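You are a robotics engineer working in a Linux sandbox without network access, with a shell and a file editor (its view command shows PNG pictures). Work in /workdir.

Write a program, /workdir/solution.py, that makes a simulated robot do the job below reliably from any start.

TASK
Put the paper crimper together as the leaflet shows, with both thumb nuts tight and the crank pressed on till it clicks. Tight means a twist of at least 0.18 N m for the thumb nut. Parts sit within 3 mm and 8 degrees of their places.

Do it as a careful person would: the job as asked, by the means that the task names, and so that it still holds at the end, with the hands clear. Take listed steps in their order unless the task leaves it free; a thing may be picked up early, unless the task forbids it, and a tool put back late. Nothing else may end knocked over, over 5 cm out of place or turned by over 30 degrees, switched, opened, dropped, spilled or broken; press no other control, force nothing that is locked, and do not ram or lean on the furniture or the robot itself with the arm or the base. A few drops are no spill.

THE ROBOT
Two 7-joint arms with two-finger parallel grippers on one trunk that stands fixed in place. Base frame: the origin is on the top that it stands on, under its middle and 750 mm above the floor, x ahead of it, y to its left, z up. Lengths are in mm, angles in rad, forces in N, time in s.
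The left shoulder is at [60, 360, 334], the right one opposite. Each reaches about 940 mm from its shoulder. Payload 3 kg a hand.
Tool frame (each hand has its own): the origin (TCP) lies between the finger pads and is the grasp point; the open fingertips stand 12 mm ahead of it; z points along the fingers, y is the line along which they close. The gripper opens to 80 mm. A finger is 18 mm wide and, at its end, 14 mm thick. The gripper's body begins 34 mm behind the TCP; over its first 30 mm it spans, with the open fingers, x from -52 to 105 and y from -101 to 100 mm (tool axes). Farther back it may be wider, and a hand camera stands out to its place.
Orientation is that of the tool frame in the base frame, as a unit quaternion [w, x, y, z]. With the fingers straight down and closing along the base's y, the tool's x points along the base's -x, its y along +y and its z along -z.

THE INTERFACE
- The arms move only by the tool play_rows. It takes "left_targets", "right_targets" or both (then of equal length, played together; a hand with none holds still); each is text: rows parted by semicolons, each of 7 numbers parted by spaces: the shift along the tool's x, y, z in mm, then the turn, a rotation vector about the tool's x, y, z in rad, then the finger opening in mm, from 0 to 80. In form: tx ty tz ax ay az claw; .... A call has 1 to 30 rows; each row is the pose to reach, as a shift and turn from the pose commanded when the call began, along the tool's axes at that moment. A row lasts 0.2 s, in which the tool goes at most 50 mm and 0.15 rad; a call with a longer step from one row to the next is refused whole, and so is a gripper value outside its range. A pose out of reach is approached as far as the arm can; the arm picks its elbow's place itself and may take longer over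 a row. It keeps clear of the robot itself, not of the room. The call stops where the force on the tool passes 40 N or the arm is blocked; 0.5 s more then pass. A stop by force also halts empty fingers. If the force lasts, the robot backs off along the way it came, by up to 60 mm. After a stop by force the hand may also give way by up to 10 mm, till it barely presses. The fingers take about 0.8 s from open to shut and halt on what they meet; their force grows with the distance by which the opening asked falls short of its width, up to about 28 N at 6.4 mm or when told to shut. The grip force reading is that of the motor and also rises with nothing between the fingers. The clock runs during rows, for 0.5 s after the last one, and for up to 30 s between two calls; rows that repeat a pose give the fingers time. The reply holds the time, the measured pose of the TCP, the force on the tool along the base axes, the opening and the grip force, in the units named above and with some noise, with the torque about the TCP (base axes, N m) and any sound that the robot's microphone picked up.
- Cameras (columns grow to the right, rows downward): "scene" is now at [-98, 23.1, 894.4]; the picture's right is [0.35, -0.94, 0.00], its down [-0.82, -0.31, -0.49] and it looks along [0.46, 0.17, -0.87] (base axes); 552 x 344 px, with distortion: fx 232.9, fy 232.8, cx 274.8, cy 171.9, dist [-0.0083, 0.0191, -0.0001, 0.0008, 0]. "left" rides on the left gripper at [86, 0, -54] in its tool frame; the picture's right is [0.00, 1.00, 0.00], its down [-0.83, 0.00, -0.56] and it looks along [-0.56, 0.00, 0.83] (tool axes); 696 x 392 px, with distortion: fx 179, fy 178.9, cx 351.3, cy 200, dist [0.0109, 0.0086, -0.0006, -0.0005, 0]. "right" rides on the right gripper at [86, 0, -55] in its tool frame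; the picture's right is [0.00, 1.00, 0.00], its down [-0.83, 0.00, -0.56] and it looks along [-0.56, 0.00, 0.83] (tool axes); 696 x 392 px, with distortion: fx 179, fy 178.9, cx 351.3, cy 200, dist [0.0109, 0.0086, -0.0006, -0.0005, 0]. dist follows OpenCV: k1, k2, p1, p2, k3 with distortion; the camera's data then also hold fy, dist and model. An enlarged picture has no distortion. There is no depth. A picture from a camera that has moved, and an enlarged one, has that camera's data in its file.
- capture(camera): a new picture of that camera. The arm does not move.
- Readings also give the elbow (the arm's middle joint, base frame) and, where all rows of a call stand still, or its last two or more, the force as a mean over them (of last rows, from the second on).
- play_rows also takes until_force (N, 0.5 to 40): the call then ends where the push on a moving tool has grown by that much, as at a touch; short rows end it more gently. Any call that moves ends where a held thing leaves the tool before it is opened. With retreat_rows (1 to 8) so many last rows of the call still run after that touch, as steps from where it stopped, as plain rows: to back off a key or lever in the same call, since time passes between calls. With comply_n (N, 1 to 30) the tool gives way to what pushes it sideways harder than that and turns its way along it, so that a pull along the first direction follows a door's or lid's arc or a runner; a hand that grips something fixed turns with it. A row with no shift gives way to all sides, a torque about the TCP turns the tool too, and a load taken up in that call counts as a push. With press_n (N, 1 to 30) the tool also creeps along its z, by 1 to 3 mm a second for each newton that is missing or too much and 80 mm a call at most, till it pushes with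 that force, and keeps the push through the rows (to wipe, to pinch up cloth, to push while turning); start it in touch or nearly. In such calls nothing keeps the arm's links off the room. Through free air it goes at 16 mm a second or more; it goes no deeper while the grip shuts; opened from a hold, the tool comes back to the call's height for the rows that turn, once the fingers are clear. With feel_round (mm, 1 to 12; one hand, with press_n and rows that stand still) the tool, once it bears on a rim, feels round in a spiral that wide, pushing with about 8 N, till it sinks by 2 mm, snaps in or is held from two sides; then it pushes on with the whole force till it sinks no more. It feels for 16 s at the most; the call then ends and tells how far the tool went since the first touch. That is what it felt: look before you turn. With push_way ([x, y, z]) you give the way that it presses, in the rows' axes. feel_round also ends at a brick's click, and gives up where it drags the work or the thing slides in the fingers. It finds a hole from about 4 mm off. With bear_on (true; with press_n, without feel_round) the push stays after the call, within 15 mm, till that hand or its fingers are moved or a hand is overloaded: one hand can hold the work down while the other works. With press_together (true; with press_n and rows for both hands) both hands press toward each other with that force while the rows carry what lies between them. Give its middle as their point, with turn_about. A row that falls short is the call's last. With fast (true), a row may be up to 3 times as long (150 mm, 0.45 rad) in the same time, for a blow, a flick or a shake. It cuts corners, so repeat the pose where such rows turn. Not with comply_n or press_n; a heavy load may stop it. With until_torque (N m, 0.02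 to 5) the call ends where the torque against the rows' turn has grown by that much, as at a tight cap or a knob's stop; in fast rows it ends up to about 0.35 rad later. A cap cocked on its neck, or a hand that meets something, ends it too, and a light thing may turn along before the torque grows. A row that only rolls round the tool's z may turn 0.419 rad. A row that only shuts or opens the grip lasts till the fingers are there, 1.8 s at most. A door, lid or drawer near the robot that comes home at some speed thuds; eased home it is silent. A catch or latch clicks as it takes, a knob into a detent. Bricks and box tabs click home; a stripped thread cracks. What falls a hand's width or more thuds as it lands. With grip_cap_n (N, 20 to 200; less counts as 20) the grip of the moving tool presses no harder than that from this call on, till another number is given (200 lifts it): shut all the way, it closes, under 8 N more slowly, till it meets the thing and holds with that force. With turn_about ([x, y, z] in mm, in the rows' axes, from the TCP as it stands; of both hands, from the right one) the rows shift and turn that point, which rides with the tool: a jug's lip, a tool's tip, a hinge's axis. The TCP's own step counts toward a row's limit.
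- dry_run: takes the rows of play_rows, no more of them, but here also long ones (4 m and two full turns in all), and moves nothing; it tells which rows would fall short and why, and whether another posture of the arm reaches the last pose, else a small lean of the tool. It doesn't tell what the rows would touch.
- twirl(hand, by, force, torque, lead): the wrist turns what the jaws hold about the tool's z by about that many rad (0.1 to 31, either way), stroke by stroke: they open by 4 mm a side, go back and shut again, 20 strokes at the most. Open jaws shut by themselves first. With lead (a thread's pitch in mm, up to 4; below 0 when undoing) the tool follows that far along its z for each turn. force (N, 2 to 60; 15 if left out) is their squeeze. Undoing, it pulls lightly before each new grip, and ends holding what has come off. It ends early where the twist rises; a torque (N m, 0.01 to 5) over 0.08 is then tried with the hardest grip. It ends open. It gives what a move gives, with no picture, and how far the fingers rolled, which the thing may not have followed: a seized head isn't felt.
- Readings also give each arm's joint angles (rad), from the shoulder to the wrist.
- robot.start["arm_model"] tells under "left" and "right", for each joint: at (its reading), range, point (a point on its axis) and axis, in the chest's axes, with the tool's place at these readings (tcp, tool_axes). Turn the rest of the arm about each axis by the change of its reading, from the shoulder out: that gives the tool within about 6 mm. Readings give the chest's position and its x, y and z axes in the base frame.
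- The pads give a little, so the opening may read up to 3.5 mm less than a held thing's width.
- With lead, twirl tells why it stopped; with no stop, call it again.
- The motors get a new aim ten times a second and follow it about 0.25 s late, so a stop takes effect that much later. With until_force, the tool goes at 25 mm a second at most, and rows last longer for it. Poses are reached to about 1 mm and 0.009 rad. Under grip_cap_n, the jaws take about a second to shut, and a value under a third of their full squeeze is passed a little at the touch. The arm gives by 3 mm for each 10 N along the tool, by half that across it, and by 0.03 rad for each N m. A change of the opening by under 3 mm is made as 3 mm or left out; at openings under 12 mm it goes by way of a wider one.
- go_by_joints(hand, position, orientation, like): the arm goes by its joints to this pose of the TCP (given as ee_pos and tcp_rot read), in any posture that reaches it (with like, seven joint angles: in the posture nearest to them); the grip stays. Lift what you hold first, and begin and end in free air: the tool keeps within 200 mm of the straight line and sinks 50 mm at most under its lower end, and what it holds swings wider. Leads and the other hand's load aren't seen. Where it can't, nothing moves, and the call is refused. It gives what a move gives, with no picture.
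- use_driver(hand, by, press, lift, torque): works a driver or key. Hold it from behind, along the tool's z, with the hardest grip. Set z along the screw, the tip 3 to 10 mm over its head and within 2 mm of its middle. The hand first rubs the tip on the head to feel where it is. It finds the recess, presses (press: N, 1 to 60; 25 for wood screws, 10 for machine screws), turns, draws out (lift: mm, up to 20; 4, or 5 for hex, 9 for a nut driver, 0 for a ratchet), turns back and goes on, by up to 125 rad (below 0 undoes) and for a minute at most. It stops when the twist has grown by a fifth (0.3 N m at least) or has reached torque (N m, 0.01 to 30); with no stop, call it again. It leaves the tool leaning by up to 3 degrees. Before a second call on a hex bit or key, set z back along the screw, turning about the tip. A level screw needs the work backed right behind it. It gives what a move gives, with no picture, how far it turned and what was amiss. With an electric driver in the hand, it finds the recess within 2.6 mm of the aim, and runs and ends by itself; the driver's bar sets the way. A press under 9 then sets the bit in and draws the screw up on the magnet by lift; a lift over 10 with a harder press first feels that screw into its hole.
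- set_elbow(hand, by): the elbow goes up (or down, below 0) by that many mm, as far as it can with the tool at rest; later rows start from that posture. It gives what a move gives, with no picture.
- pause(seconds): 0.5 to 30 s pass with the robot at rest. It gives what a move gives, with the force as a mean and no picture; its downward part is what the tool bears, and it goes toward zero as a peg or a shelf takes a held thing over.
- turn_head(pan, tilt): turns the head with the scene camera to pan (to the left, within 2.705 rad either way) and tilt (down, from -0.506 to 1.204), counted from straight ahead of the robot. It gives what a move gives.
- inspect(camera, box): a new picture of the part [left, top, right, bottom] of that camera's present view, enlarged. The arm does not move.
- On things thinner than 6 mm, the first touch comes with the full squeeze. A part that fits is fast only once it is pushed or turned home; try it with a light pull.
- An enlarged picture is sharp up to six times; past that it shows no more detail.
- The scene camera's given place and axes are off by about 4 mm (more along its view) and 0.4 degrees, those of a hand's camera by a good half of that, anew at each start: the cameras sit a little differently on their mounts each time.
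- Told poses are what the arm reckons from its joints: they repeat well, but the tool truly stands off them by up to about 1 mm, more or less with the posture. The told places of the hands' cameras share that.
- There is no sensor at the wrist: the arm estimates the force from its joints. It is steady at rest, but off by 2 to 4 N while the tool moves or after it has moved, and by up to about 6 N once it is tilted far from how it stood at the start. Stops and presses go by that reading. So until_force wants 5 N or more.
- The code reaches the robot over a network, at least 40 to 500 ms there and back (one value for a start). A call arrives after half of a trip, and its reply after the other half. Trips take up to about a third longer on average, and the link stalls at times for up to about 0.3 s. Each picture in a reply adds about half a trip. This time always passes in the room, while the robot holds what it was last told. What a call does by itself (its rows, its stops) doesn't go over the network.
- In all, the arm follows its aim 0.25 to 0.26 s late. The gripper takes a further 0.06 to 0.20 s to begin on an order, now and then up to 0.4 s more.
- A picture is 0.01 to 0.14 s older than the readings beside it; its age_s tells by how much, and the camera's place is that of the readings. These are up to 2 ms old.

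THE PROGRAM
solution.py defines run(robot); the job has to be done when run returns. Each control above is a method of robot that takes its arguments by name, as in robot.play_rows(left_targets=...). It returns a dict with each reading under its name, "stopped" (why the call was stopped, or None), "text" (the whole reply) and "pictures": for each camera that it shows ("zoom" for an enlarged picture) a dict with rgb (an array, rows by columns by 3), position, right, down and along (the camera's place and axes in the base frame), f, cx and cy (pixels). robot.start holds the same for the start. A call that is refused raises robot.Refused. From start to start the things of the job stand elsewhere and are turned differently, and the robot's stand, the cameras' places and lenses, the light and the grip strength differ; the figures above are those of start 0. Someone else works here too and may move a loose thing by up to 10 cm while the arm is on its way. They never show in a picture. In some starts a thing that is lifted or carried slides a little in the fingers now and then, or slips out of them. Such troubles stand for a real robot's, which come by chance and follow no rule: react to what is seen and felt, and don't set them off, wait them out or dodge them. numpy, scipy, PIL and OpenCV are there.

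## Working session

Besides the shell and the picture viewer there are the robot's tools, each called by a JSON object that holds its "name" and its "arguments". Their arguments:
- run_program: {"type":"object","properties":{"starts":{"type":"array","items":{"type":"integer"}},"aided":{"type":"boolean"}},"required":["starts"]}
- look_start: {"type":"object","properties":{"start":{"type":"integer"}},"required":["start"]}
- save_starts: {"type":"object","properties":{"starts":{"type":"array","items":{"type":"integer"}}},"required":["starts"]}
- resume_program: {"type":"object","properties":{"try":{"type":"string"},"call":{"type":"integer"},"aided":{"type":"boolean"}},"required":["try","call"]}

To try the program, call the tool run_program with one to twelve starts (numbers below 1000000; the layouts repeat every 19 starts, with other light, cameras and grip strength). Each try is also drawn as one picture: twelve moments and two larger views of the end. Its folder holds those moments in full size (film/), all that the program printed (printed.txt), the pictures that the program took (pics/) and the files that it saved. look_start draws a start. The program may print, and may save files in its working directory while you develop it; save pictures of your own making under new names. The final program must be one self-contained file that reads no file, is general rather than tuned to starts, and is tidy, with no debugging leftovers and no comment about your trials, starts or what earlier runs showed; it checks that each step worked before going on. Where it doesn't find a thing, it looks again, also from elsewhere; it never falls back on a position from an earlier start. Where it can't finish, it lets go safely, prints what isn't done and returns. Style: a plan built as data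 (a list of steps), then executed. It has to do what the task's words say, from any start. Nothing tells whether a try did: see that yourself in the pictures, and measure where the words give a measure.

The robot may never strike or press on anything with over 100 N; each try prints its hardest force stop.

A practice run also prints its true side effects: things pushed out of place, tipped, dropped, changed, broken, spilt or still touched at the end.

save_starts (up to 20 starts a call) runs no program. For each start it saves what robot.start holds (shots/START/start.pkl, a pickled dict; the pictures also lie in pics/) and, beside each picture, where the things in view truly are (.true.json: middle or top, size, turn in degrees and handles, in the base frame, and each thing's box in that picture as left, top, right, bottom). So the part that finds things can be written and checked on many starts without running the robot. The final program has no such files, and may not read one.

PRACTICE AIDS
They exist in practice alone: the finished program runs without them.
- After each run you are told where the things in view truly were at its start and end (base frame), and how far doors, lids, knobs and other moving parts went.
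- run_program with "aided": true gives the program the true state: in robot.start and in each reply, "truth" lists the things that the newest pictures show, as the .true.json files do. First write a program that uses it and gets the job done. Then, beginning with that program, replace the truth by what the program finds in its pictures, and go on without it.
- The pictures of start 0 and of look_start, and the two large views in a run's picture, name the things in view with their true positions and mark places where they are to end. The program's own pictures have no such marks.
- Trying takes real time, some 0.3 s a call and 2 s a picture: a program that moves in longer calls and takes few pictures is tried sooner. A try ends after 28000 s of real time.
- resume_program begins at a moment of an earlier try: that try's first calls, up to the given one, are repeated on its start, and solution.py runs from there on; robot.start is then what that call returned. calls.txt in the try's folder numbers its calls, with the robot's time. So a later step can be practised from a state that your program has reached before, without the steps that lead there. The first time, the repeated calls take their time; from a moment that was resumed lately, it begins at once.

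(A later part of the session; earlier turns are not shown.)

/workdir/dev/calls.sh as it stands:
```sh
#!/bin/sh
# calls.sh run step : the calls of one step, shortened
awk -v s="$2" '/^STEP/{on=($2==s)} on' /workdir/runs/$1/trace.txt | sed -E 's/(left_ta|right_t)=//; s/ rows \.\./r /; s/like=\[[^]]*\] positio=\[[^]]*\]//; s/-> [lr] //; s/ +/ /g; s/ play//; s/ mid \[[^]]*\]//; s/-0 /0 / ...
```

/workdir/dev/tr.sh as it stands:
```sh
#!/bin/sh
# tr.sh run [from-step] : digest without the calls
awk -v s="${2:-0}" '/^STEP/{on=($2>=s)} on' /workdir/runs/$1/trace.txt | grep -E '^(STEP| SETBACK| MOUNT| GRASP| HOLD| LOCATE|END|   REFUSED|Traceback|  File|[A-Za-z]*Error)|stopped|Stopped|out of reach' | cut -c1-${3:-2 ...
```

```bash
cd /workdir; sh dev/calls.sh 029_start1 12 175 | tail -18;  sh dev/calls.sh 029_start1 13 175;  sh dev/calls.sh 029_start1 14 175 | tail -14; sh dev/calls.sh 029_start0 12 175 | tail -16
```

```text
 531 t898 go_b [298.8, -148.3, 219.4] F [-0.3, -0.7, -0.1] Tz -0.12 w 50.2 
 532 t901 go_b [332.1, 26.3, 124.4] F [-1.4, -1.6, -0.3] Tz 0.05 w 50.2 
 533 t902 3r 0 0 0 0 0 -1.22 0 [332.2, 26.6, 124.5] F [-1.5, -0.2, 1.1] Tz 0.17 w 50.2 
 535 t904 3r 0 0 0 0 0 1.22 0 [331.9, 26.5, 124.1] F [-0.8, -0.5, -1.4] Tz 0.22 w 50.2 
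 LOCATE o067_base True [312.15 41.62 0.55] lean 0.0 yaw -86.6 moved [ 1.2 -0.92 0.91] sup 0.71 TRUE [311.0, 42.0, 38.0] yaw -86.0 tilt 0 0.1s
 HOLD o068_held shift [1.06 0.36 0.21] turn [ 0.44 0.42 -2.37] sup 0.59 [310.24 20.64 101.49] lean 2.5 yaw -21.4 TRUE [328.0, 15.0, 124.0] yaw -21.0 tilt 3
 538 dry_run 
 539 t907 1r -5.71 -2.06 1.41 -0.01 -0.01 0.04 0 [334.1, 26.1, 118.1] F [-1.0, 1.0, -0.8] Tz 0.17 w 50.2 
 540 t908 1r -12.22 0.52 3.41 0 0 0 0 [334.1, 26.2, 105.6] F [-0.4, 0.8, -0.3] Tz 0.14 w 50.2 
 541 t910 9r -9.62 0.41 2.68 0 0 0 0 until_f=10 [334.1, 26.2, 95.8] F [-1.1, 1.6, -0.7] Tz 0.24 w 50.2 
 542 t912 3r -6.21 0.26 1.73 0 0 0 0 until_f=10 [334.1, 26.1, 90.9] F [-2.1, 2.5, 5.3] Tz 0.33 w 50.2 
 543 t914 2r 0 0 0 0 0 0 59.2 [334.1, 26.2, 90.9] F [-1.1, 1.7, -0.3] Tz 0.34 w 59.2 
 544 t915 3r 0 0 -25 0 0 0 59.2 [343.2, 47.9, 96.1] F [-1.7, -0.6, -0.9] Tz 0.29 w 59.2 
 545 t916 2r 39.13 -1.62 -10.91 0 0 0 59.2 [342.9, 48.2, 136.8] F [-1.8, -0.7, -1.7] Tz 0.11 w 59.2 
 546 t918 3r 0 0 0 0 0 -1.22 59.2 [343.1, 48.3, 136.4] F [-2.6, -1.3, -1.3] Tz 0.22 w 59.2 
 548 t921 9r 0 0.13 0 0 0 1.22 59.2 [343.2, 48.0, 137.1] F [-2.9, -0.8, -0.2] Tz 0.27 w 59.2 
 LOCATE o069_base True [312.13 41.23 0.58] lean 0.0 yaw -86.8 moved [-0.02 -0.39 0.03] sup 0.73 TRUE [311.0, 42.0, 38.0] yaw -86.0 tilt 0 0.1s
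 LOCATE o070_crank True [312.41 19.53 66.6 ] lean 0.0 yaw -22.2 moved [-0.78 -0.83 -0.99] sup 0.52 TRUE [329.0, 14.0, 91.0] yaw -22.0 tilt 0 onbase [21.69 -0.95 66.02] lean 0.
STEP 13 crank pressed till it clicks call 549 t 920.9
 550 t924 2r 0 0 0 0 0 0 0 [342.9, 48.0, 136.9] F [-2.9, -0.9, -0.3] Tz 0.36 w 0.0 
 551 t926 go_b [299.8, 63.4, 219.0] F [-2.8, -0.1, -0.6] Tz 0.4 w 0.0 
 552 t928 go_b [312.2, 19.5, 150.3] F [-1.5, 0.2, 0.7] Tz -0.05 w 0.0 
 553 t930 3r 0 0 0 0 0 1.22 0 [312.2, 19.4, 150.9] F [-0.8, 0.4, -0.3] Tz -0.01 w 0.0 
 555 t933 9r 0 0 0 0 0 -1.23 0 [312.3, 19.6, 150.9] F [-1.5, -0.1, -0.9] Tz 0.01 w 0.0 
 LOCATE o071_base True [311.63 42.7 -0.06] lean 0.0 yaw -86.7 moved [-0.5 1.47 -0.64] sup 0.66 TRUE [311.0, 42.0, 38.0] yaw -86.0 tilt 0 0.1s
 LOCATE o072_crank True [312.52 20.35 65.71] lean 0.0 yaw -22.6 moved [ 0.6 -0.65 -0.25] sup 0.53 TRUE [329.0, 14.0, 91.0] yaw -22.0 tilt 0 onbase [22.37 -0.39 65.76] lean 0.0
 557 dry_run 
 558 t935 3r 0.32 1.93 41.89 0 0 0 0 [313.0, 21.2, 108.7] F [-0.7, 1.2, 2.1] Tz -0.05 w 0.0 
 559 t940 21r 0 0 16.46 0 0 0 0 until_f=33 [313.8, 20.2, 103.8] F [-4.5, 7.0, 31.8] Tz -0.03 w 0.0 ['heard: snap']
 560 t942 4r -0.01 -0.01 -52.88 0 0 0 0 [312.7, 21.7, 145.4] F [-1.0, 0.0, 0.0] Tz -0.18 w 0.0 
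 561 t943 3r 0 0 0 0 0 1.22 0 [313.0, 21.5, 144.9] F [-0.8, 0.0, 1.0] Tz -0.13 w 0.0 
 563 t946 9r 0 0 -0.5 0 0 -1.22 0 [312.7, 21.7, 145.4] F [-0.6, 0.6, 0.8] Tz -0.04 w 0.0 
 LOCATE o073_base True [311.47 42.61 0.37] lean 0.0 yaw -86.7 moved [-0.16 -0.1 0.42] sup 0.59 TRUE [311.0, 42.0, 38.0] yaw -86.0 tilt 0 0.1s
 LOCATE o074_crank True [312.28 20.54 65.25] lean 0.0 yaw -21.5 moved [-0.08 0.29 -0.88] sup 0.55 TRUE [329.0, 14.0, 90.0] yaw -22.0 tilt 0 onbase [22.07 -0.45 64.88] lean 0.0
 569 t955 9r 0 0 0 0 0 -1.22 25 [312.3, 20.5, 133.7] F [-1.6, 1.5, 0.5] Tz -0.04 w 24.9 
 LOCATE o075_base True [311.46 42.31 -0.17] lean 0.0 yaw -86.7 moved [-0.01 -0.29 -0.54] sup 0.56 TRUE [311.0, 42.0, 38.0] yaw -86.0 tilt 0 0.1s
 LOCATE o076_crank True [312.37 20.49 65.14] lean 0.0 yaw -21.9 moved [0.07 0.24 0.42] sup 0.53 TRUE [329.0, 14.0, 90.0] yaw -22.0 tilt 0 onbase [21.84 -0.37 65.3 ] lean 0.0 y
 571 dry_run 
 572 t957 1r -0.21 0.63 23.11 0 0 0 25 [312.7, 20.7, 110.5] F [-0.5, 1.8, 1.6] Tz -0.04 w 24.9 
 573 t959 5r 0 0 22 0 0 0 25 until_f=10 [312.6, 20.7, 88.9] F [-1.5, 1.6, 1.9] Tz -0.09 w 24.9 
 574 t960 2r 0 0 0 0 0 0 0 [312.5, 20.7, 89.0] F [-1.5, 1.7, 2.6] Tz 0.01 w 17.1 
 575 t962 3r 0 0 0 0 0 0.91 0 until_t=0.6 [312.1, 20.5, 89.0] F [-2.9, 2.0, 3.7] Tz 0.01 w 17.1 
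 576 t963 2r 0 0 0 0 0 0 26.1 [313.1, 20.5, 88.9] F [-2.9, 2.1, 2.6] Tz -0.02 w 26.1 
 577 t965 3r 0 0 -25 0 0 0 26.1 [312.3, 21.2, 113.6] F [-2.7, 1.9, 0.9] Tz 0.07 w 26.1 
 578 t966 2r 0 0 0 0 0 -0.79 26.1 [312.5, 21.0, 113.5] F [-0.4, -1.2, 1.5] Tz -0.08 w 26.1 
 580 t968 6r 0 0 0 0 0 0.79 26.1 [312.2, 20.7, 113.6] F [-2.1, -0.5, -0.3] Tz -0.17 w 26.1 
 LOCATE o077_base True [310.94 42.59 0.12] lean 0.0 yaw -86.8 moved [-0.52 0.27 0.29] sup 0.60 TRUE [311.0, 42.0, 38.0] yaw -86.0 tilt 0 0.1s
 LOCATE o078_crank True [312.3 20.73 65.81] lean 0.0 yaw -74.4 moved [ 0.52 -0.03 0.38] sup 0.59 TRUE [318.0, 4.0, 90.0] yaw -74.0 tilt 0 onbase [21.9 0.15 65.68] lean 0.0 yaw
 487 t754 3r 0 0 0 0 0 -1.22 0 [271.6, 60.8, 123.0] F [0.7, -1.7, 0.6] Tz 0.22 w 50.0 
 489 t756 9r 0 0 0 0 0 1.22 0 [271.9, 60.7, 123.4] F [0.5, -0.6, 0.7] Tz 0.24 w 49.7 
 LOCATE o058_base True [254.7 80.37 0.53] lean 0.0 yaw -90.8 moved [ 1.24 -1.36 0.51] sup 0.74 TRUE [254.0, 82.0, 38.0] yaw -91.0 tilt 0 0.1s
 HOLD o059_held shift [-1.55 0.69 1.64] turn [1.68 7.33 4.83] sup 0.64 [252.46 55.9 97.15] lean 8.6 yaw -26.0 TRUE [267.0, 53.0, 120.0] yaw -25.0 tilt 7
 492 dry_run 
 493 t758 2r -1.84 -2.7 0.32 -0.03 -0.13 -0.08 0 [274.8, 59.6, 121.7] F [0.7, -1.9, 2.0] Tz 0.18 w 49.7 
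 494 t759 1r -11.69 -1.13 4.83 0 0 0 0 [274.4, 59.3, 108.9] F [1.0, -1.2, 2.6] Tz 0.25 w 49.7 
 495 t761 9r -9.21 -0.89 3.8 0 0 0 0 until_f=10 [274.0, 59.4, 98.6] F [0.7, -2.6, 2.0] Tz 0.2 w 49.7 
 496 t763 3r -5.96 -0.58 2.46 0 0 0 0 until_f=10 [274.5, 59.2, 94.8] F [0.7, -0.2, 1.9] Tz 0.3 w 49.7 ["stopped in row 3 (left hand): the force on the tool changed by as much 
 497 t764 2r 0 0 0 0 0 0 58.7 [274.6, 59.8, 95.0] F [0.8, -1.5, 0.6] Tz 0.24 w 58.7 
 498 t765 3r 0 0 -25 0 0 0 58.7 [285.5, 80.1, 104.0] F [1.7, -1.7, 1.8] Tz 0.13 w 58.7 
 499 t766 2r 24.83 2.59 -10.07 0 0 0 58.7 [285.4, 80.5, 130.9] F [0.8, -1.5, 2.0] Tz 0.22 w 58.7 
 500 t768 3r 0 0 0 0 0 -1.22 58.7 [285.5, 80.2, 130.6] F [0.0, -1.3, 0.4] Tz 0.4 w 58.7 
 502 t769 3r 0 0 0 0 0 1.22 58.7 [285.6, 80.1, 131.1] F [0.3, -1.8, 1.0] Tz 0.24 w 58.7 
 LOCATE o060_base True [254.7 80.35 0.52] lean 0.0 yaw -91.0 moved [ 0.01 -0.01 -0.01] sup 0.61 TRUE [254.0, 82.0, 38.0] yaw -91.0 tilt 0 0.1s
 LOCATE o061_crank True [254.41 59.43 66.64] lean 0.0 yaw -25.8 moved [ 0.04 0.94 -2. ] sup 0.56 TRUE [270.0, 54.0, 91.0] yaw -26.0 tilt 0 onbase [20.93 0.09 66.12] lean 0.0 y
```

```bash
cd /workdir; sh dev/tr.sh 029_start2 5 165 | grep -vE 'LOCATE.*(base True|bridge)' | sed -E 's/ mid \[[^]]*\]//; s/ +/ /g' | head -70
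```

```text
STEP 5 first sleeve on its post call 103 t 160.3
 GRASP sleeve ('right', 'grip', [0], 'w', 18, 'cant', 0, 'cost 0.3', 'direct', True, '[ 409.03 -206.93 32.35]', '[-0.03 -0.01 -1. ]') 0.5s
 LOCATE o021_sleeve True [ 405.39 -204.43 6.06] lean 0.0 yaw 0.0 moved [-2.58 2.73 6.69] sup 0.84 TRUE [405.0, -205.0, 26.0] yaw 18.0
 GRASP sleeve ('right', 'grip', [0], 'w', 18, 'cant', 0, 'cost 0.2', 'direct', True, '[ 405.39 -204.43 39.06]', '[-0. 0. -1.]') 0.5s
 HOLD o023_held shift [-0.25 -0.13 -0.27] turn [-0.17 0.32 0.04] sup 0.73 [316.86 105.89 100.53] lean 0.2 yaw 74.0 TRUE [316.0, 105.0, 119.
 LOCATE o025_sleeve True [316.29 104.91 15.39] lean 0.0 yaw 74.9 moved [ 0.38 0.07 -0.94] sup 0.76 TRUE [315.0, 104.0, 36.0] yaw 79.0 tilt 
STEP 6 second sleeve on its post call 137 t 210.9
 GRASP sleeve ('left', 'grip', [5], 'w', 18, 'cant', 0, 'cost 4.9', 'direct', True, '[ 223.64 -268.23 16.12]', '[-0.03 -0.22 -0.97]') 3.0s
 LOCATE o026_sleeve True [ 224.21 -295.54 8.22] lean 94.0 yaw 90.2 moved [ 3.83 0.11 -5.09] sup 0.63 TRUE [224.0, -276.0, 8.0] yaw 179
 GRASP sleeve ('left', 'grip', [4], 'w', 18, 'cant', 0, 'cost 3.9', 'direct', True, '[ 224.11 -266.53 16.37]', '[ 0. -0.28 -0.96]') 2.6s
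 HOLD o028_held shift [-5.08 -0.37 0.09] turn [0. 1.09 0.19] sup 0.84 [316.02 -25.38 95.2 ] lean 1.3 yaw -75.1 TRUE [316.0, -27.0, 116.0]
 LOCATE o030_sleeve True [314.67 -23.42 16.69] lean 0.0 yaw -74.8 moved [ -0.04 -0.26 -14.82] sup 0.70 TRUE [314.0, -24.0, 36.0] yaw -144.0
 GRASP sleeve ('left', 'grip', [0], 'w', 18, 'cant', 0, 'cost 0.5', 'direct', True, '[314.67 -23.42 49.69]', '[ 0. -0. -1.]') 0.6s
 LOCATE o031_sleeve True [314.94 -23.42 16.16] lean 0.0 yaw -74.8 moved [ 0.27 -0. -0.53] sup 0.82 TRUE [314.0, -24.0, 36.0] yaw -144.0 ti
 LOCATE o032_crank True [284. -47.35 8.67] lean 84.8 yaw -31.7 moved [-0.97 -0.43 1.7 ] sup 0.73 TRUE [285.0, -77.0, 12.0] yaw -32.0 til
 GRASP sleeve ('left', 'grip', [0], 'w', 18, 'cant', 0, 'cost 0.5', 'direct', True, '[314.94 -23.42 49.16]', '[ 0. -0. -1.]') 0.6s
 HOLD o034_held shift [-0.14 0.27 -0.25] turn [ 0.01 0.29 -0.03] sup 0.73 [315.67 -26.15 99.91] lean 0.3 yaw -89.5 TRUE [315.0, -27.0, 119
 LOCATE o036_sleeve True [315.58 -23.7 15.75] lean 0.0 yaw -90.0 moved [-0.24 -0.02 -0.76] sup 0.78 TRUE [315.0, -24.0, 36.0] yaw -145.0 ti
STEP 7 bridge over the posts and shafts call 208 t 338.4
 GRASP bridge ('right', 'grip', [0], 'w', 28, 'cant', 0, 'cost 1.8', 'direct', True, '[360.78 245.66 32.28]', '[ 0.01 -0.02 -1. ]') 0.8s
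 GRASP bridge ('right', 'grip', [0], 'w', 28, 'cant', 0, 'cost 1.4', 'direct', True, '[360.82 244.82 33.15]', '[ 0. 0. -1.]') 0.6s
 HOLD o039_held shift [-0.28 -0.83 -0.5 ] turn [-0.04 -0.4 -0.26] sup 0.69 [315.99 41.4 100.14] lean 0.3 yaw 89.5 TRUE [360.0, 245.0, 22.0
 239 t397 play right_t=8 rows ..-0.1 -0.06 17.7 -0 -0 0 0 until_f=10 -> r [315.6, 40.4, 76.4] F [0.7, -1.0, -2.2] Tz -0.01 w 27.2 ["stopped in row 7 (right hand): 
 240 t414 play right_t=2 rows ..0 0 0 0 0 0 0 press_n=9 feel_ro=2.5 push_wa=[-0.0, -0.0, 1.0] -> r [312.7, 36.8, 69.1] F [1.4, -0.1, -2.4] Tz -0.05 w 27.2 ['the ri
 242 t419 play right_t=8 rows ..-0.1 -0.06 17.74 0 -0 0 0 until_f=10 -> r [313.3, 37.6, 77.5] F [0.8, -0.9, -0.2] Tz 0.12 w 27.2 ["stopped in row 7 (right hand): t
 243 t424 play right_t=2 rows ..0 0 0 0 0 0 0 press_n=9 feel_ro=2.5 push_wa=[-0.0, -0.01, 1.0] -> r [312.9, 37.6, 69.3] F [1.7, -1.5, 0.2] Tz -0.05 w 27.2 ['the ri
STEP 8 first thumb nut on its post call 250 t 432.7
 GRASP thumb nut ('left', 'grip', [0], 'w', 27, 'cant', 0, 'cost 1.1', 'direct', True, '[ 261.91 -180.67 22.65]', '[-0.02 0.02 -1. ]') 1.2s
 LOCATE o042_thumb_nut True [ 262.83 -180.6 5.28] lean 0.0 yaw 0.0 moved [ 1.32 -0.31 -0.38] sup 0.78 TRUE [262.0, -181.0, 13.0] yaw -
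 GRASP thumb nut ('left', 'grip', [0], 'w', 27, 'cant', 0, 'cost 0.7', 'direct', True, '[ 262.83 -180.6 22.28]', '[ 0. -0. -1.]') 0.7s
 HOLD o044_held shift [-0.95 0.35 -0.26] turn [ 0.07 -0.23 -0.01] sup 0.60 [315.49 102.95 99.95] lean 0.5 yaw -44.9 TRUE [314.0, 103.0, 107
 LOCATE o046_thumb_nut True [313.25 102.16 69.62] lean 0.0 yaw -44.9 moved [ 0.08 0.13 -1.22] sup 0.75 TRUE [313.0, 102.0, 77.0] yaw 23.0 t
STEP 9 first thumb nut tight call 286 t 495.4
 LOCATE o048_thumb_nut True [313.66 102.74 70.06] lean 2.0 yaw 73.6 moved [ 0.15 -0. -0.44] sup 0.73 TRUE [313.0, 102.0, 77.0] yaw 23.0 ti
 312 t551 play right_t=10 rows ..0 0 0.76 0 0 3.8 0 until_t=0.25 -> r [313.2, 102.6, 84.2] F [0.7, -2.0, -2.8] Tz -0.13 w 25.2 ['stopped in row 8 (right hand): the
 355 t618 play right_t=10 rows ..0 0 0.76 0 0 3.8 0 until_t=0.25 -> r [314.1, 103.1, 81.8] F [1.6, 0.6, -1.7] Tz -0.06 w 25.4 ['stopped in row 10 (right hand): the
 388 t666 play right_t=10 rows ..0 0 0.76 0 0 3.8 0 until_t=0.25 -> r [314.0, 103.2, 81.7] F [0.9, -1.5, -2.0] Tz -0.07 w 25.2 ['stopped in row 10 (right hand): th
 431 t730 play right_t=10 rows ..0 0 0.45 0 0 3.8 0 until_t=0.25 -> r [313.6, 103.1, 79.6] F [-0.9, -4.1, 1.9] Tz -0.36 w 25.4 ['stopped in row 3 (right hand): the
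 LOCATE o050_thumb_nut True [314.72 104.08 62.29] lean 2.1 yaw 72.8 moved [-0.01 0.32 -6.89] sup 0.81 TRUE [313.0, 103.0, 70.0] yaw -14.0 t
STEP 10 second thumb nut on its post call 455 t 760.1
 GRASP thumb nut ('left', 'grip', [1], 'w', 27, 'cant', 0, 'cost 2.0', 'direct', True, '[ 206.43 -137.32 18.72]', '[ 0.09 0.06 -0.99]') 0.7s
 LOCATE o051_thumb_nut True [ 207.86 -136.68 -0.21] lean 7.8 yaw -9.4 moved [-2.12 1.63 -0.28] sup 0.80 TRUE [206.0, -137.0, 8.0] yaw 1
 GRASP thumb nut ('left', 'grip', [0], 'w', 27, 'cant', 0, 'cost 0.4', 'direct', True, '[ 205.59 -136.3 18.56]', '[ 0.13 -0.02 -0.99]') 0.5s
 HOLD o053_held shift [ 2.08 0.52 -3.34] turn [ 0.05 2.26 -0.05] sup 0.85 [311.11 -23.57 102.96] lean 2.3 yaw -46.7 TRUE [313.0, -26.0, 108
 484 t812 play left_ta=7 rows ..0.28 -0.01 7.24 -0 -0 -0 0 until_f=10 -> l [313.1, -26.8, 92.0] F [-0.3, -0.9, 1.2] Tz -0.03 w 25.4 ["stopped in row 6 (left hand):
 485 t821 play left_ta=2 rows ..0 0 0 0 0 0 0 press_n=9 feel_ro=2.5 push_wa=[0.03, -0.0, 1.0] -> l [311.0, -24.3, 87.0] F [-0.4, -1.5, 1.3] Tz -0.06 w 25.2 ['the l
 LOCATE o055_thumb_nut True [311.53 -24.42 70.35] lean 0.0 yaw -46.2 moved [ 1.56 -1.95 -1.41] sup 0.76 TRUE [311.0, -25.0, 77.0] yaw -158.0
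STEP 11 second thumb nut tight call 493 t 830.5
 LOCATE o057_thumb_nut True [311.33 -24.25 70.06] lean 0.0 yaw -46.5 moved [ 1. 0.57 -0.32] sup 0.81 TRUE [311.0, -25.0, 77.0] yaw -158.0
 550 t950 play left_ta=10 rows ..0 0 0.76 0 0 3.8 0 until_t=0.25 -> l [309.9, -26.3, 79.9] F [-1.0, -1.6, 1.2] Tz -0.01 w 25.2 ['stopped in row 8 (left hand): the 
 LOCATE o059_thumb_nut True [310.65 -25.17 62.75] lean 0.0 yaw -47.1 moved [-0.75 -0.19 -7.57] sup 0.78 TRUE [310.0, -26.0, 70.0] yaw 164.0 
STEP 12 crank on the drive shaft call 570 t 975.1
 GRASP crank ('left', 'grip', [60], 'w', 51, 'cant', 0, 'cost 3.2', 'direct', True, '[284.02 -77.21 21.43]', '[ 0.23 0.26 -0.94]') 0.5s
 LOCATE o060_crank True [284.27 -48.83 9.2 ] lean 86.1 yaw -30.4 moved [ 0.27 -1.48 0.53] sup 0.72 TRUE [286.0, -79.0, 12.0] yaw -31.0 til
 GRASP crank ('left', 'grip', [60], 'w', 51, 'cant', 0, 'cost 2.8', 'direct', True, '[284.79 -78.88 21.49]', '[ 0.24 0.28 -0.93]') 1.1s
 HOLD o062_held shift [ 1.81 -0.86 -0.12] turn [-0.88 -2.5 4.79] sup 0.78 [311.55 17.76 96.98] lean 4.8 yaw -156.8 TRUE [297.0, 11.0, 122
 LOCATE o064_crank True [312.81 18.44 66.35] lean 0.0 yaw -152.6 moved [0.74 1.03 0.03] sup 0.61 TRUE [297.0, 10.0, 91.0] yaw -153.0 tilt 0
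STEP 13 crank pressed till it clicks call 604 t 1028.7
 LOCATE o065_base False [312.75 38.27 0.32] lean 0.0 yaw -91.7 moved [0. 0. 0.] sup 0.20 TRUE [312.0, 38.0, 38.0] yaw -92.0 tilt 0 0.4s
 SETBACK the base is not where it was
 SETBACK the base is not to be seen
 SETBACK the base is not to be seen
 SETBACK the base is not to be seen
END 700 1186.6
```

```bash
cd /workdir; sh dev/calls.sh 029_start2 7 420 | tail -17 | head -11;  sh dev/calls.sh 029_start2 10 420 | tail -13 | head -8; sh dev/calls.sh 029_start2 9 130 | tail -34 | head -26
```

```text
 HOLD o039_held shift [-0.28 -0.83 -0.5 ] turn [-0.04 -0.4 -0.26] sup 0.69 [315.99 41.4 100.14] lean 0.3 yaw 89.5 TRUE [360.0, 245.0, 22.0] yaw -90.0 tilt 0
 235 dry_run 
 236 t390 1r 0.93 0.45 5.49 0 0.01 0.01 0 [315.6, 40.0, 108.5] F [1.4, -0.7, -2.7] Tz 0.01 w 27.2 
 237 t392 1r -0.07 -0.05 12.7 0 0 0 0 [315.2, 40.2, 95.2] F [-0.5, -1.2, -2.6] Tz 0.17 w 27.2 
 238 t394 9r -0.06 -0.04 10 0 0 0 0 until_f=10 [315.3, 40.1, 85.8] F [-0.6, -0.8, -2.3] Tz 0.13 w 27.2 
 239 t397 8r -0.1 -0.06 17.7 0 0 0 0 until_f=10 [315.6, 40.4, 76.4] F [0.7, -1.0, -2.2] Tz -0.01 w 27.2 ["stopped in row 7 (right hand): the force on the tool changed by as much as was asked; the commanded pose now lies on the row's line, as far along as the tool got"]
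 240 t414 2r 0 0 0 0 0 0 0 press_n=9 feel_ro=2.5 push_wa=[-0.0, -0.0, 1.0] [312.7, 36.8, 69.1] F [1.4, -0.1, -2.4] Tz -0.05 w 27.2 ['the right tool went since the first touch: [-2.7, -3.5, -0.2]', 'stopped in row 2 (right hand): it sank and bears again, or is held from two sides; the commanded pose is now the measured one']
 241 t417 14r -0.13 0.52 -16.46 0.01 0.01 0.02 0 until_f=10 [312.9, 37.3, 86.3] F [3.9, -1.2, -2.9] Tz -0.09 w 27.2 
 242 t419 8r -0.1 -0.06 17.74 0 0 0 0 until_f=10 [313.3, 37.6, 77.5] F [0.8, -0.9, -0.2] Tz 0.12 w 27.2 ["stopped in row 7 (right hand): the force on the tool changed by as much as was asked; the commanded pose now lies on the row's line, as far along as the tool got"]
 243 t424 2r 0 0 0 0 0 0 0 press_n=9 feel_ro=2.5 push_wa=[-0.0, -0.01, 1.0] [312.9, 37.6, 69.3] F [1.7, -1.5, 0.2] Tz -0.05 w 27.2 ['the right tool went since the first touch: [-0.4, 0.1, -8.0]', 'stopped in row 2 (right hand): it sank and bears again, or is held from two sides; the commanded pose is now the measured one']
 244 t425 2r 0 0 0 0 0 0 36.2 [312.9, 37.6, 69.2] F [1.4, -1.3, -0.8] Tz -0.1 w 36.2 
 481 dry_run 
 482 t809 1r -0.78 0.08 8.25 0 -0.04 0 0 [312.8, -26.6, 110.0] F [-0.6, 0.7, 0.6] Tz -0.03 w 25.4 
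 483 t810 1r 0.67 -0.03 16.99 0 0 0 0 [313.0, -26.5, 92.8] F [-2.1, -1.3, 1.7] Tz 0.05 w 25.4 
 484 t812 7r 0.28 -0.01 7.24 0 0 0 0 until_f=10 [313.1, -26.8, 92.0] F [-0.3, -0.9, 1.2] Tz -0.03 w 25.4 ["stopped in row 6 (left hand): the force on the tool changed by as much as was asked; the commanded pose now lies on the row's line, as far along as the tool got"]
 485 t821 2r 0 0 0 0 0 0 0 press_n=9 feel_ro=2.5 push_wa=[0.03, -0.0, 1.0] [311.0, -24.3, 87.0] F [-0.4, -1.5, 1.3] Tz -0.06 w 25.2 ['the left tool went since the first touch: [-2.2, 2.7, -4.9]', 'stopped in row 2 (left hand): it sank and bears again, or is held from two sides; the commanded pose is now the measured one']
 486 t822 1r -0.1 -0.03 1.02 0 0.01 -0.01 0 until_f=10 [311.0, -24.3, 87.0] F [-1.1, 0.5, 4.5] Tz -0.09 w 25.2 
 487 t823 1r 0 0 0.32 0 0 0 0 until_f=10 [311.0, -24.3, 87.0] F [-1.1, 0.6, 4.6] Tz -0.08 w 25.2 
 488 t824 2r 0 0 0 0 0 0 34.2 [311.0, -24.4, 85.6] F [-0.5, -0.8, 2.6] Tz -0.05 w 34.2 
 422 t712 2r 0 0 0 0 0 0 36 [313.3, 102.9, 80.6] F [2.7, -2.3, -1.7] Tz -0.15 w 36.2 
 423 t715 9r 0 0 0 0 0 -3.37 36 [313.4, 103.1, 80.2] F [1.4, -2.5, -3.1] Tz -0.24 w 36.2 
 424 t717 4r 0 0 -0.09 0 0 -0.44 36 [313.2, 103.0, 80.1] F [0.9, -1.7, -2.2] Tz 0.04 w 36.2 
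 425 t718 2r 0 0 0 0 0 0 0 [314.0, 102.9, 80.1] F [1.1, -2.2, -2.5] Tz 0.04 w 25.2 
 426 t721 10r 0 0 0.76 0 0 3.8 0 until_t=0.25 [313.9, 103.1, 79.4] F [-1.2, 0.2, -1.7] Tz -0.07 w 25.2 
 427 t723 2r 0 0 0 0 0 0 36 [313.9, 103.1, 79.3] F [-0.5, -1.3, -1.7] Tz -0.02 w 36.2 
 428 t725 9r 0 0 0 0 0 -3.36 36 [313.9, 103.1, 79.0] F [0.6, -0.9, -2.9] Tz 0.06 w 36.2 
 429 t727 4r 0 0 -0.1 0 0 -0.44 36 [313.8, 103.2, 79.7] F [-0.1, -1.3, -3.1] Tz -0.06 w 36.2 
 430 t728 2r 0 0 0 0 0 0 0 [313.5, 103.0, 79.6] F [-0.1, -1.6, -3.1] Tz -0.03 w 25.4 
 431 t730 10r 0 0 0.45 0 0 3.8 0 until_t=0.25 [313.6, 103.1, 79.6] F [-0.9, -4.1, 1.9] Tz -0.36 w 25.4 ['stopped in row 3 (right h
 432 t732 2r 0 0 0 0 0 0 36 [313.6, 103.1, 79.5] F [1.0, -1.6, -1.8] Tz -0.19 w 36.2 
 433 t733 2r 0 0 0 0 0 -0.45 36 [313.4, 103.1, 79.8] F [1.8, -0.6, -1.0] Tz -0.09 w 36.2 
 434 t734 1r 0.26 -0.08 -0.11 0 0 -0.04 36 [314.1, 103.3, 79.7] F [0.5, -0.6, -1.5] Tz -0.17 w 36.2 
 435 t735 2r 0 0 0 0 0 0 0 [314.2, 103.0, 79.7] F [-0.3, -4.6, 2.0] Tz -0.11 w 26.8 
 436 t736 1r 0 0 0 0 0 0.12 0 [314.0, 103.0, 79.6] F [1.0, 1.5, -1.0] Tz -0.07 w 27.0 
 437 t738 paus seconds=0.5 [314.0, 103.0, 79.6] F [-0.9, -1.3, 0.0] Tz -0.16 w 27.0 
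 438 t739 1r 0 0 0 0 0 0.12 0 [314.6, 102.8, 79.7] F [0.1, -0.3, -1.1] Tz -0.15 w 26.8 
 439 t740 paus seconds=0.5 [314.6, 102.8, 79.6] F [0.0, -1.8, -1.0] Tz -0.26 w 26.8 
 440 t742 1r 0 0 0 0 0 0.12 0 [313.9, 103.1, 79.5] F [2.6, 2.9, -2.7] Tz -0.23 w 26.3 
 441 t743 paus seconds=0.5 [313.8, 103.1, 79.5] F [2.0, 1.3, -2.7] Tz -0.44 w 26.1 
 442 t744 1r 0 0 0 0 0 0.12 0 [313.9, 103.1, 79.5] F [1.1, -0.1, -2.7] Tz -0.24 w 25.4 
 443 t745 paus seconds=0.5 [313.9, 103.1, 79.5] F [1.0, 0.8, -2.7] Tz -0.36 w 25.4 
 444 t746 1r 0 0 0 0 0 0.12 0 [314.0, 103.1, 79.5] F [0.6, -3.1, 1.7] Tz 0.52 w 25.4 
 445 t748 paus seconds=0.5 [314.0, 103.0, 79.4] F [2.6, -0.8, -1.2] Tz 0.21 w 25.4 
 446 t749 1r 0 0 0 0 0 0.12 0 [313.7, 103.3, 79.4] F [2.3, 0.4, -1.2] Tz 0.48 w 25.6 
 447 t750 paus seconds=0.5 [313.7, 103.3, 79.4] F [1.9, 1.5, -1.2] Tz 0.17 w 25.6 
```

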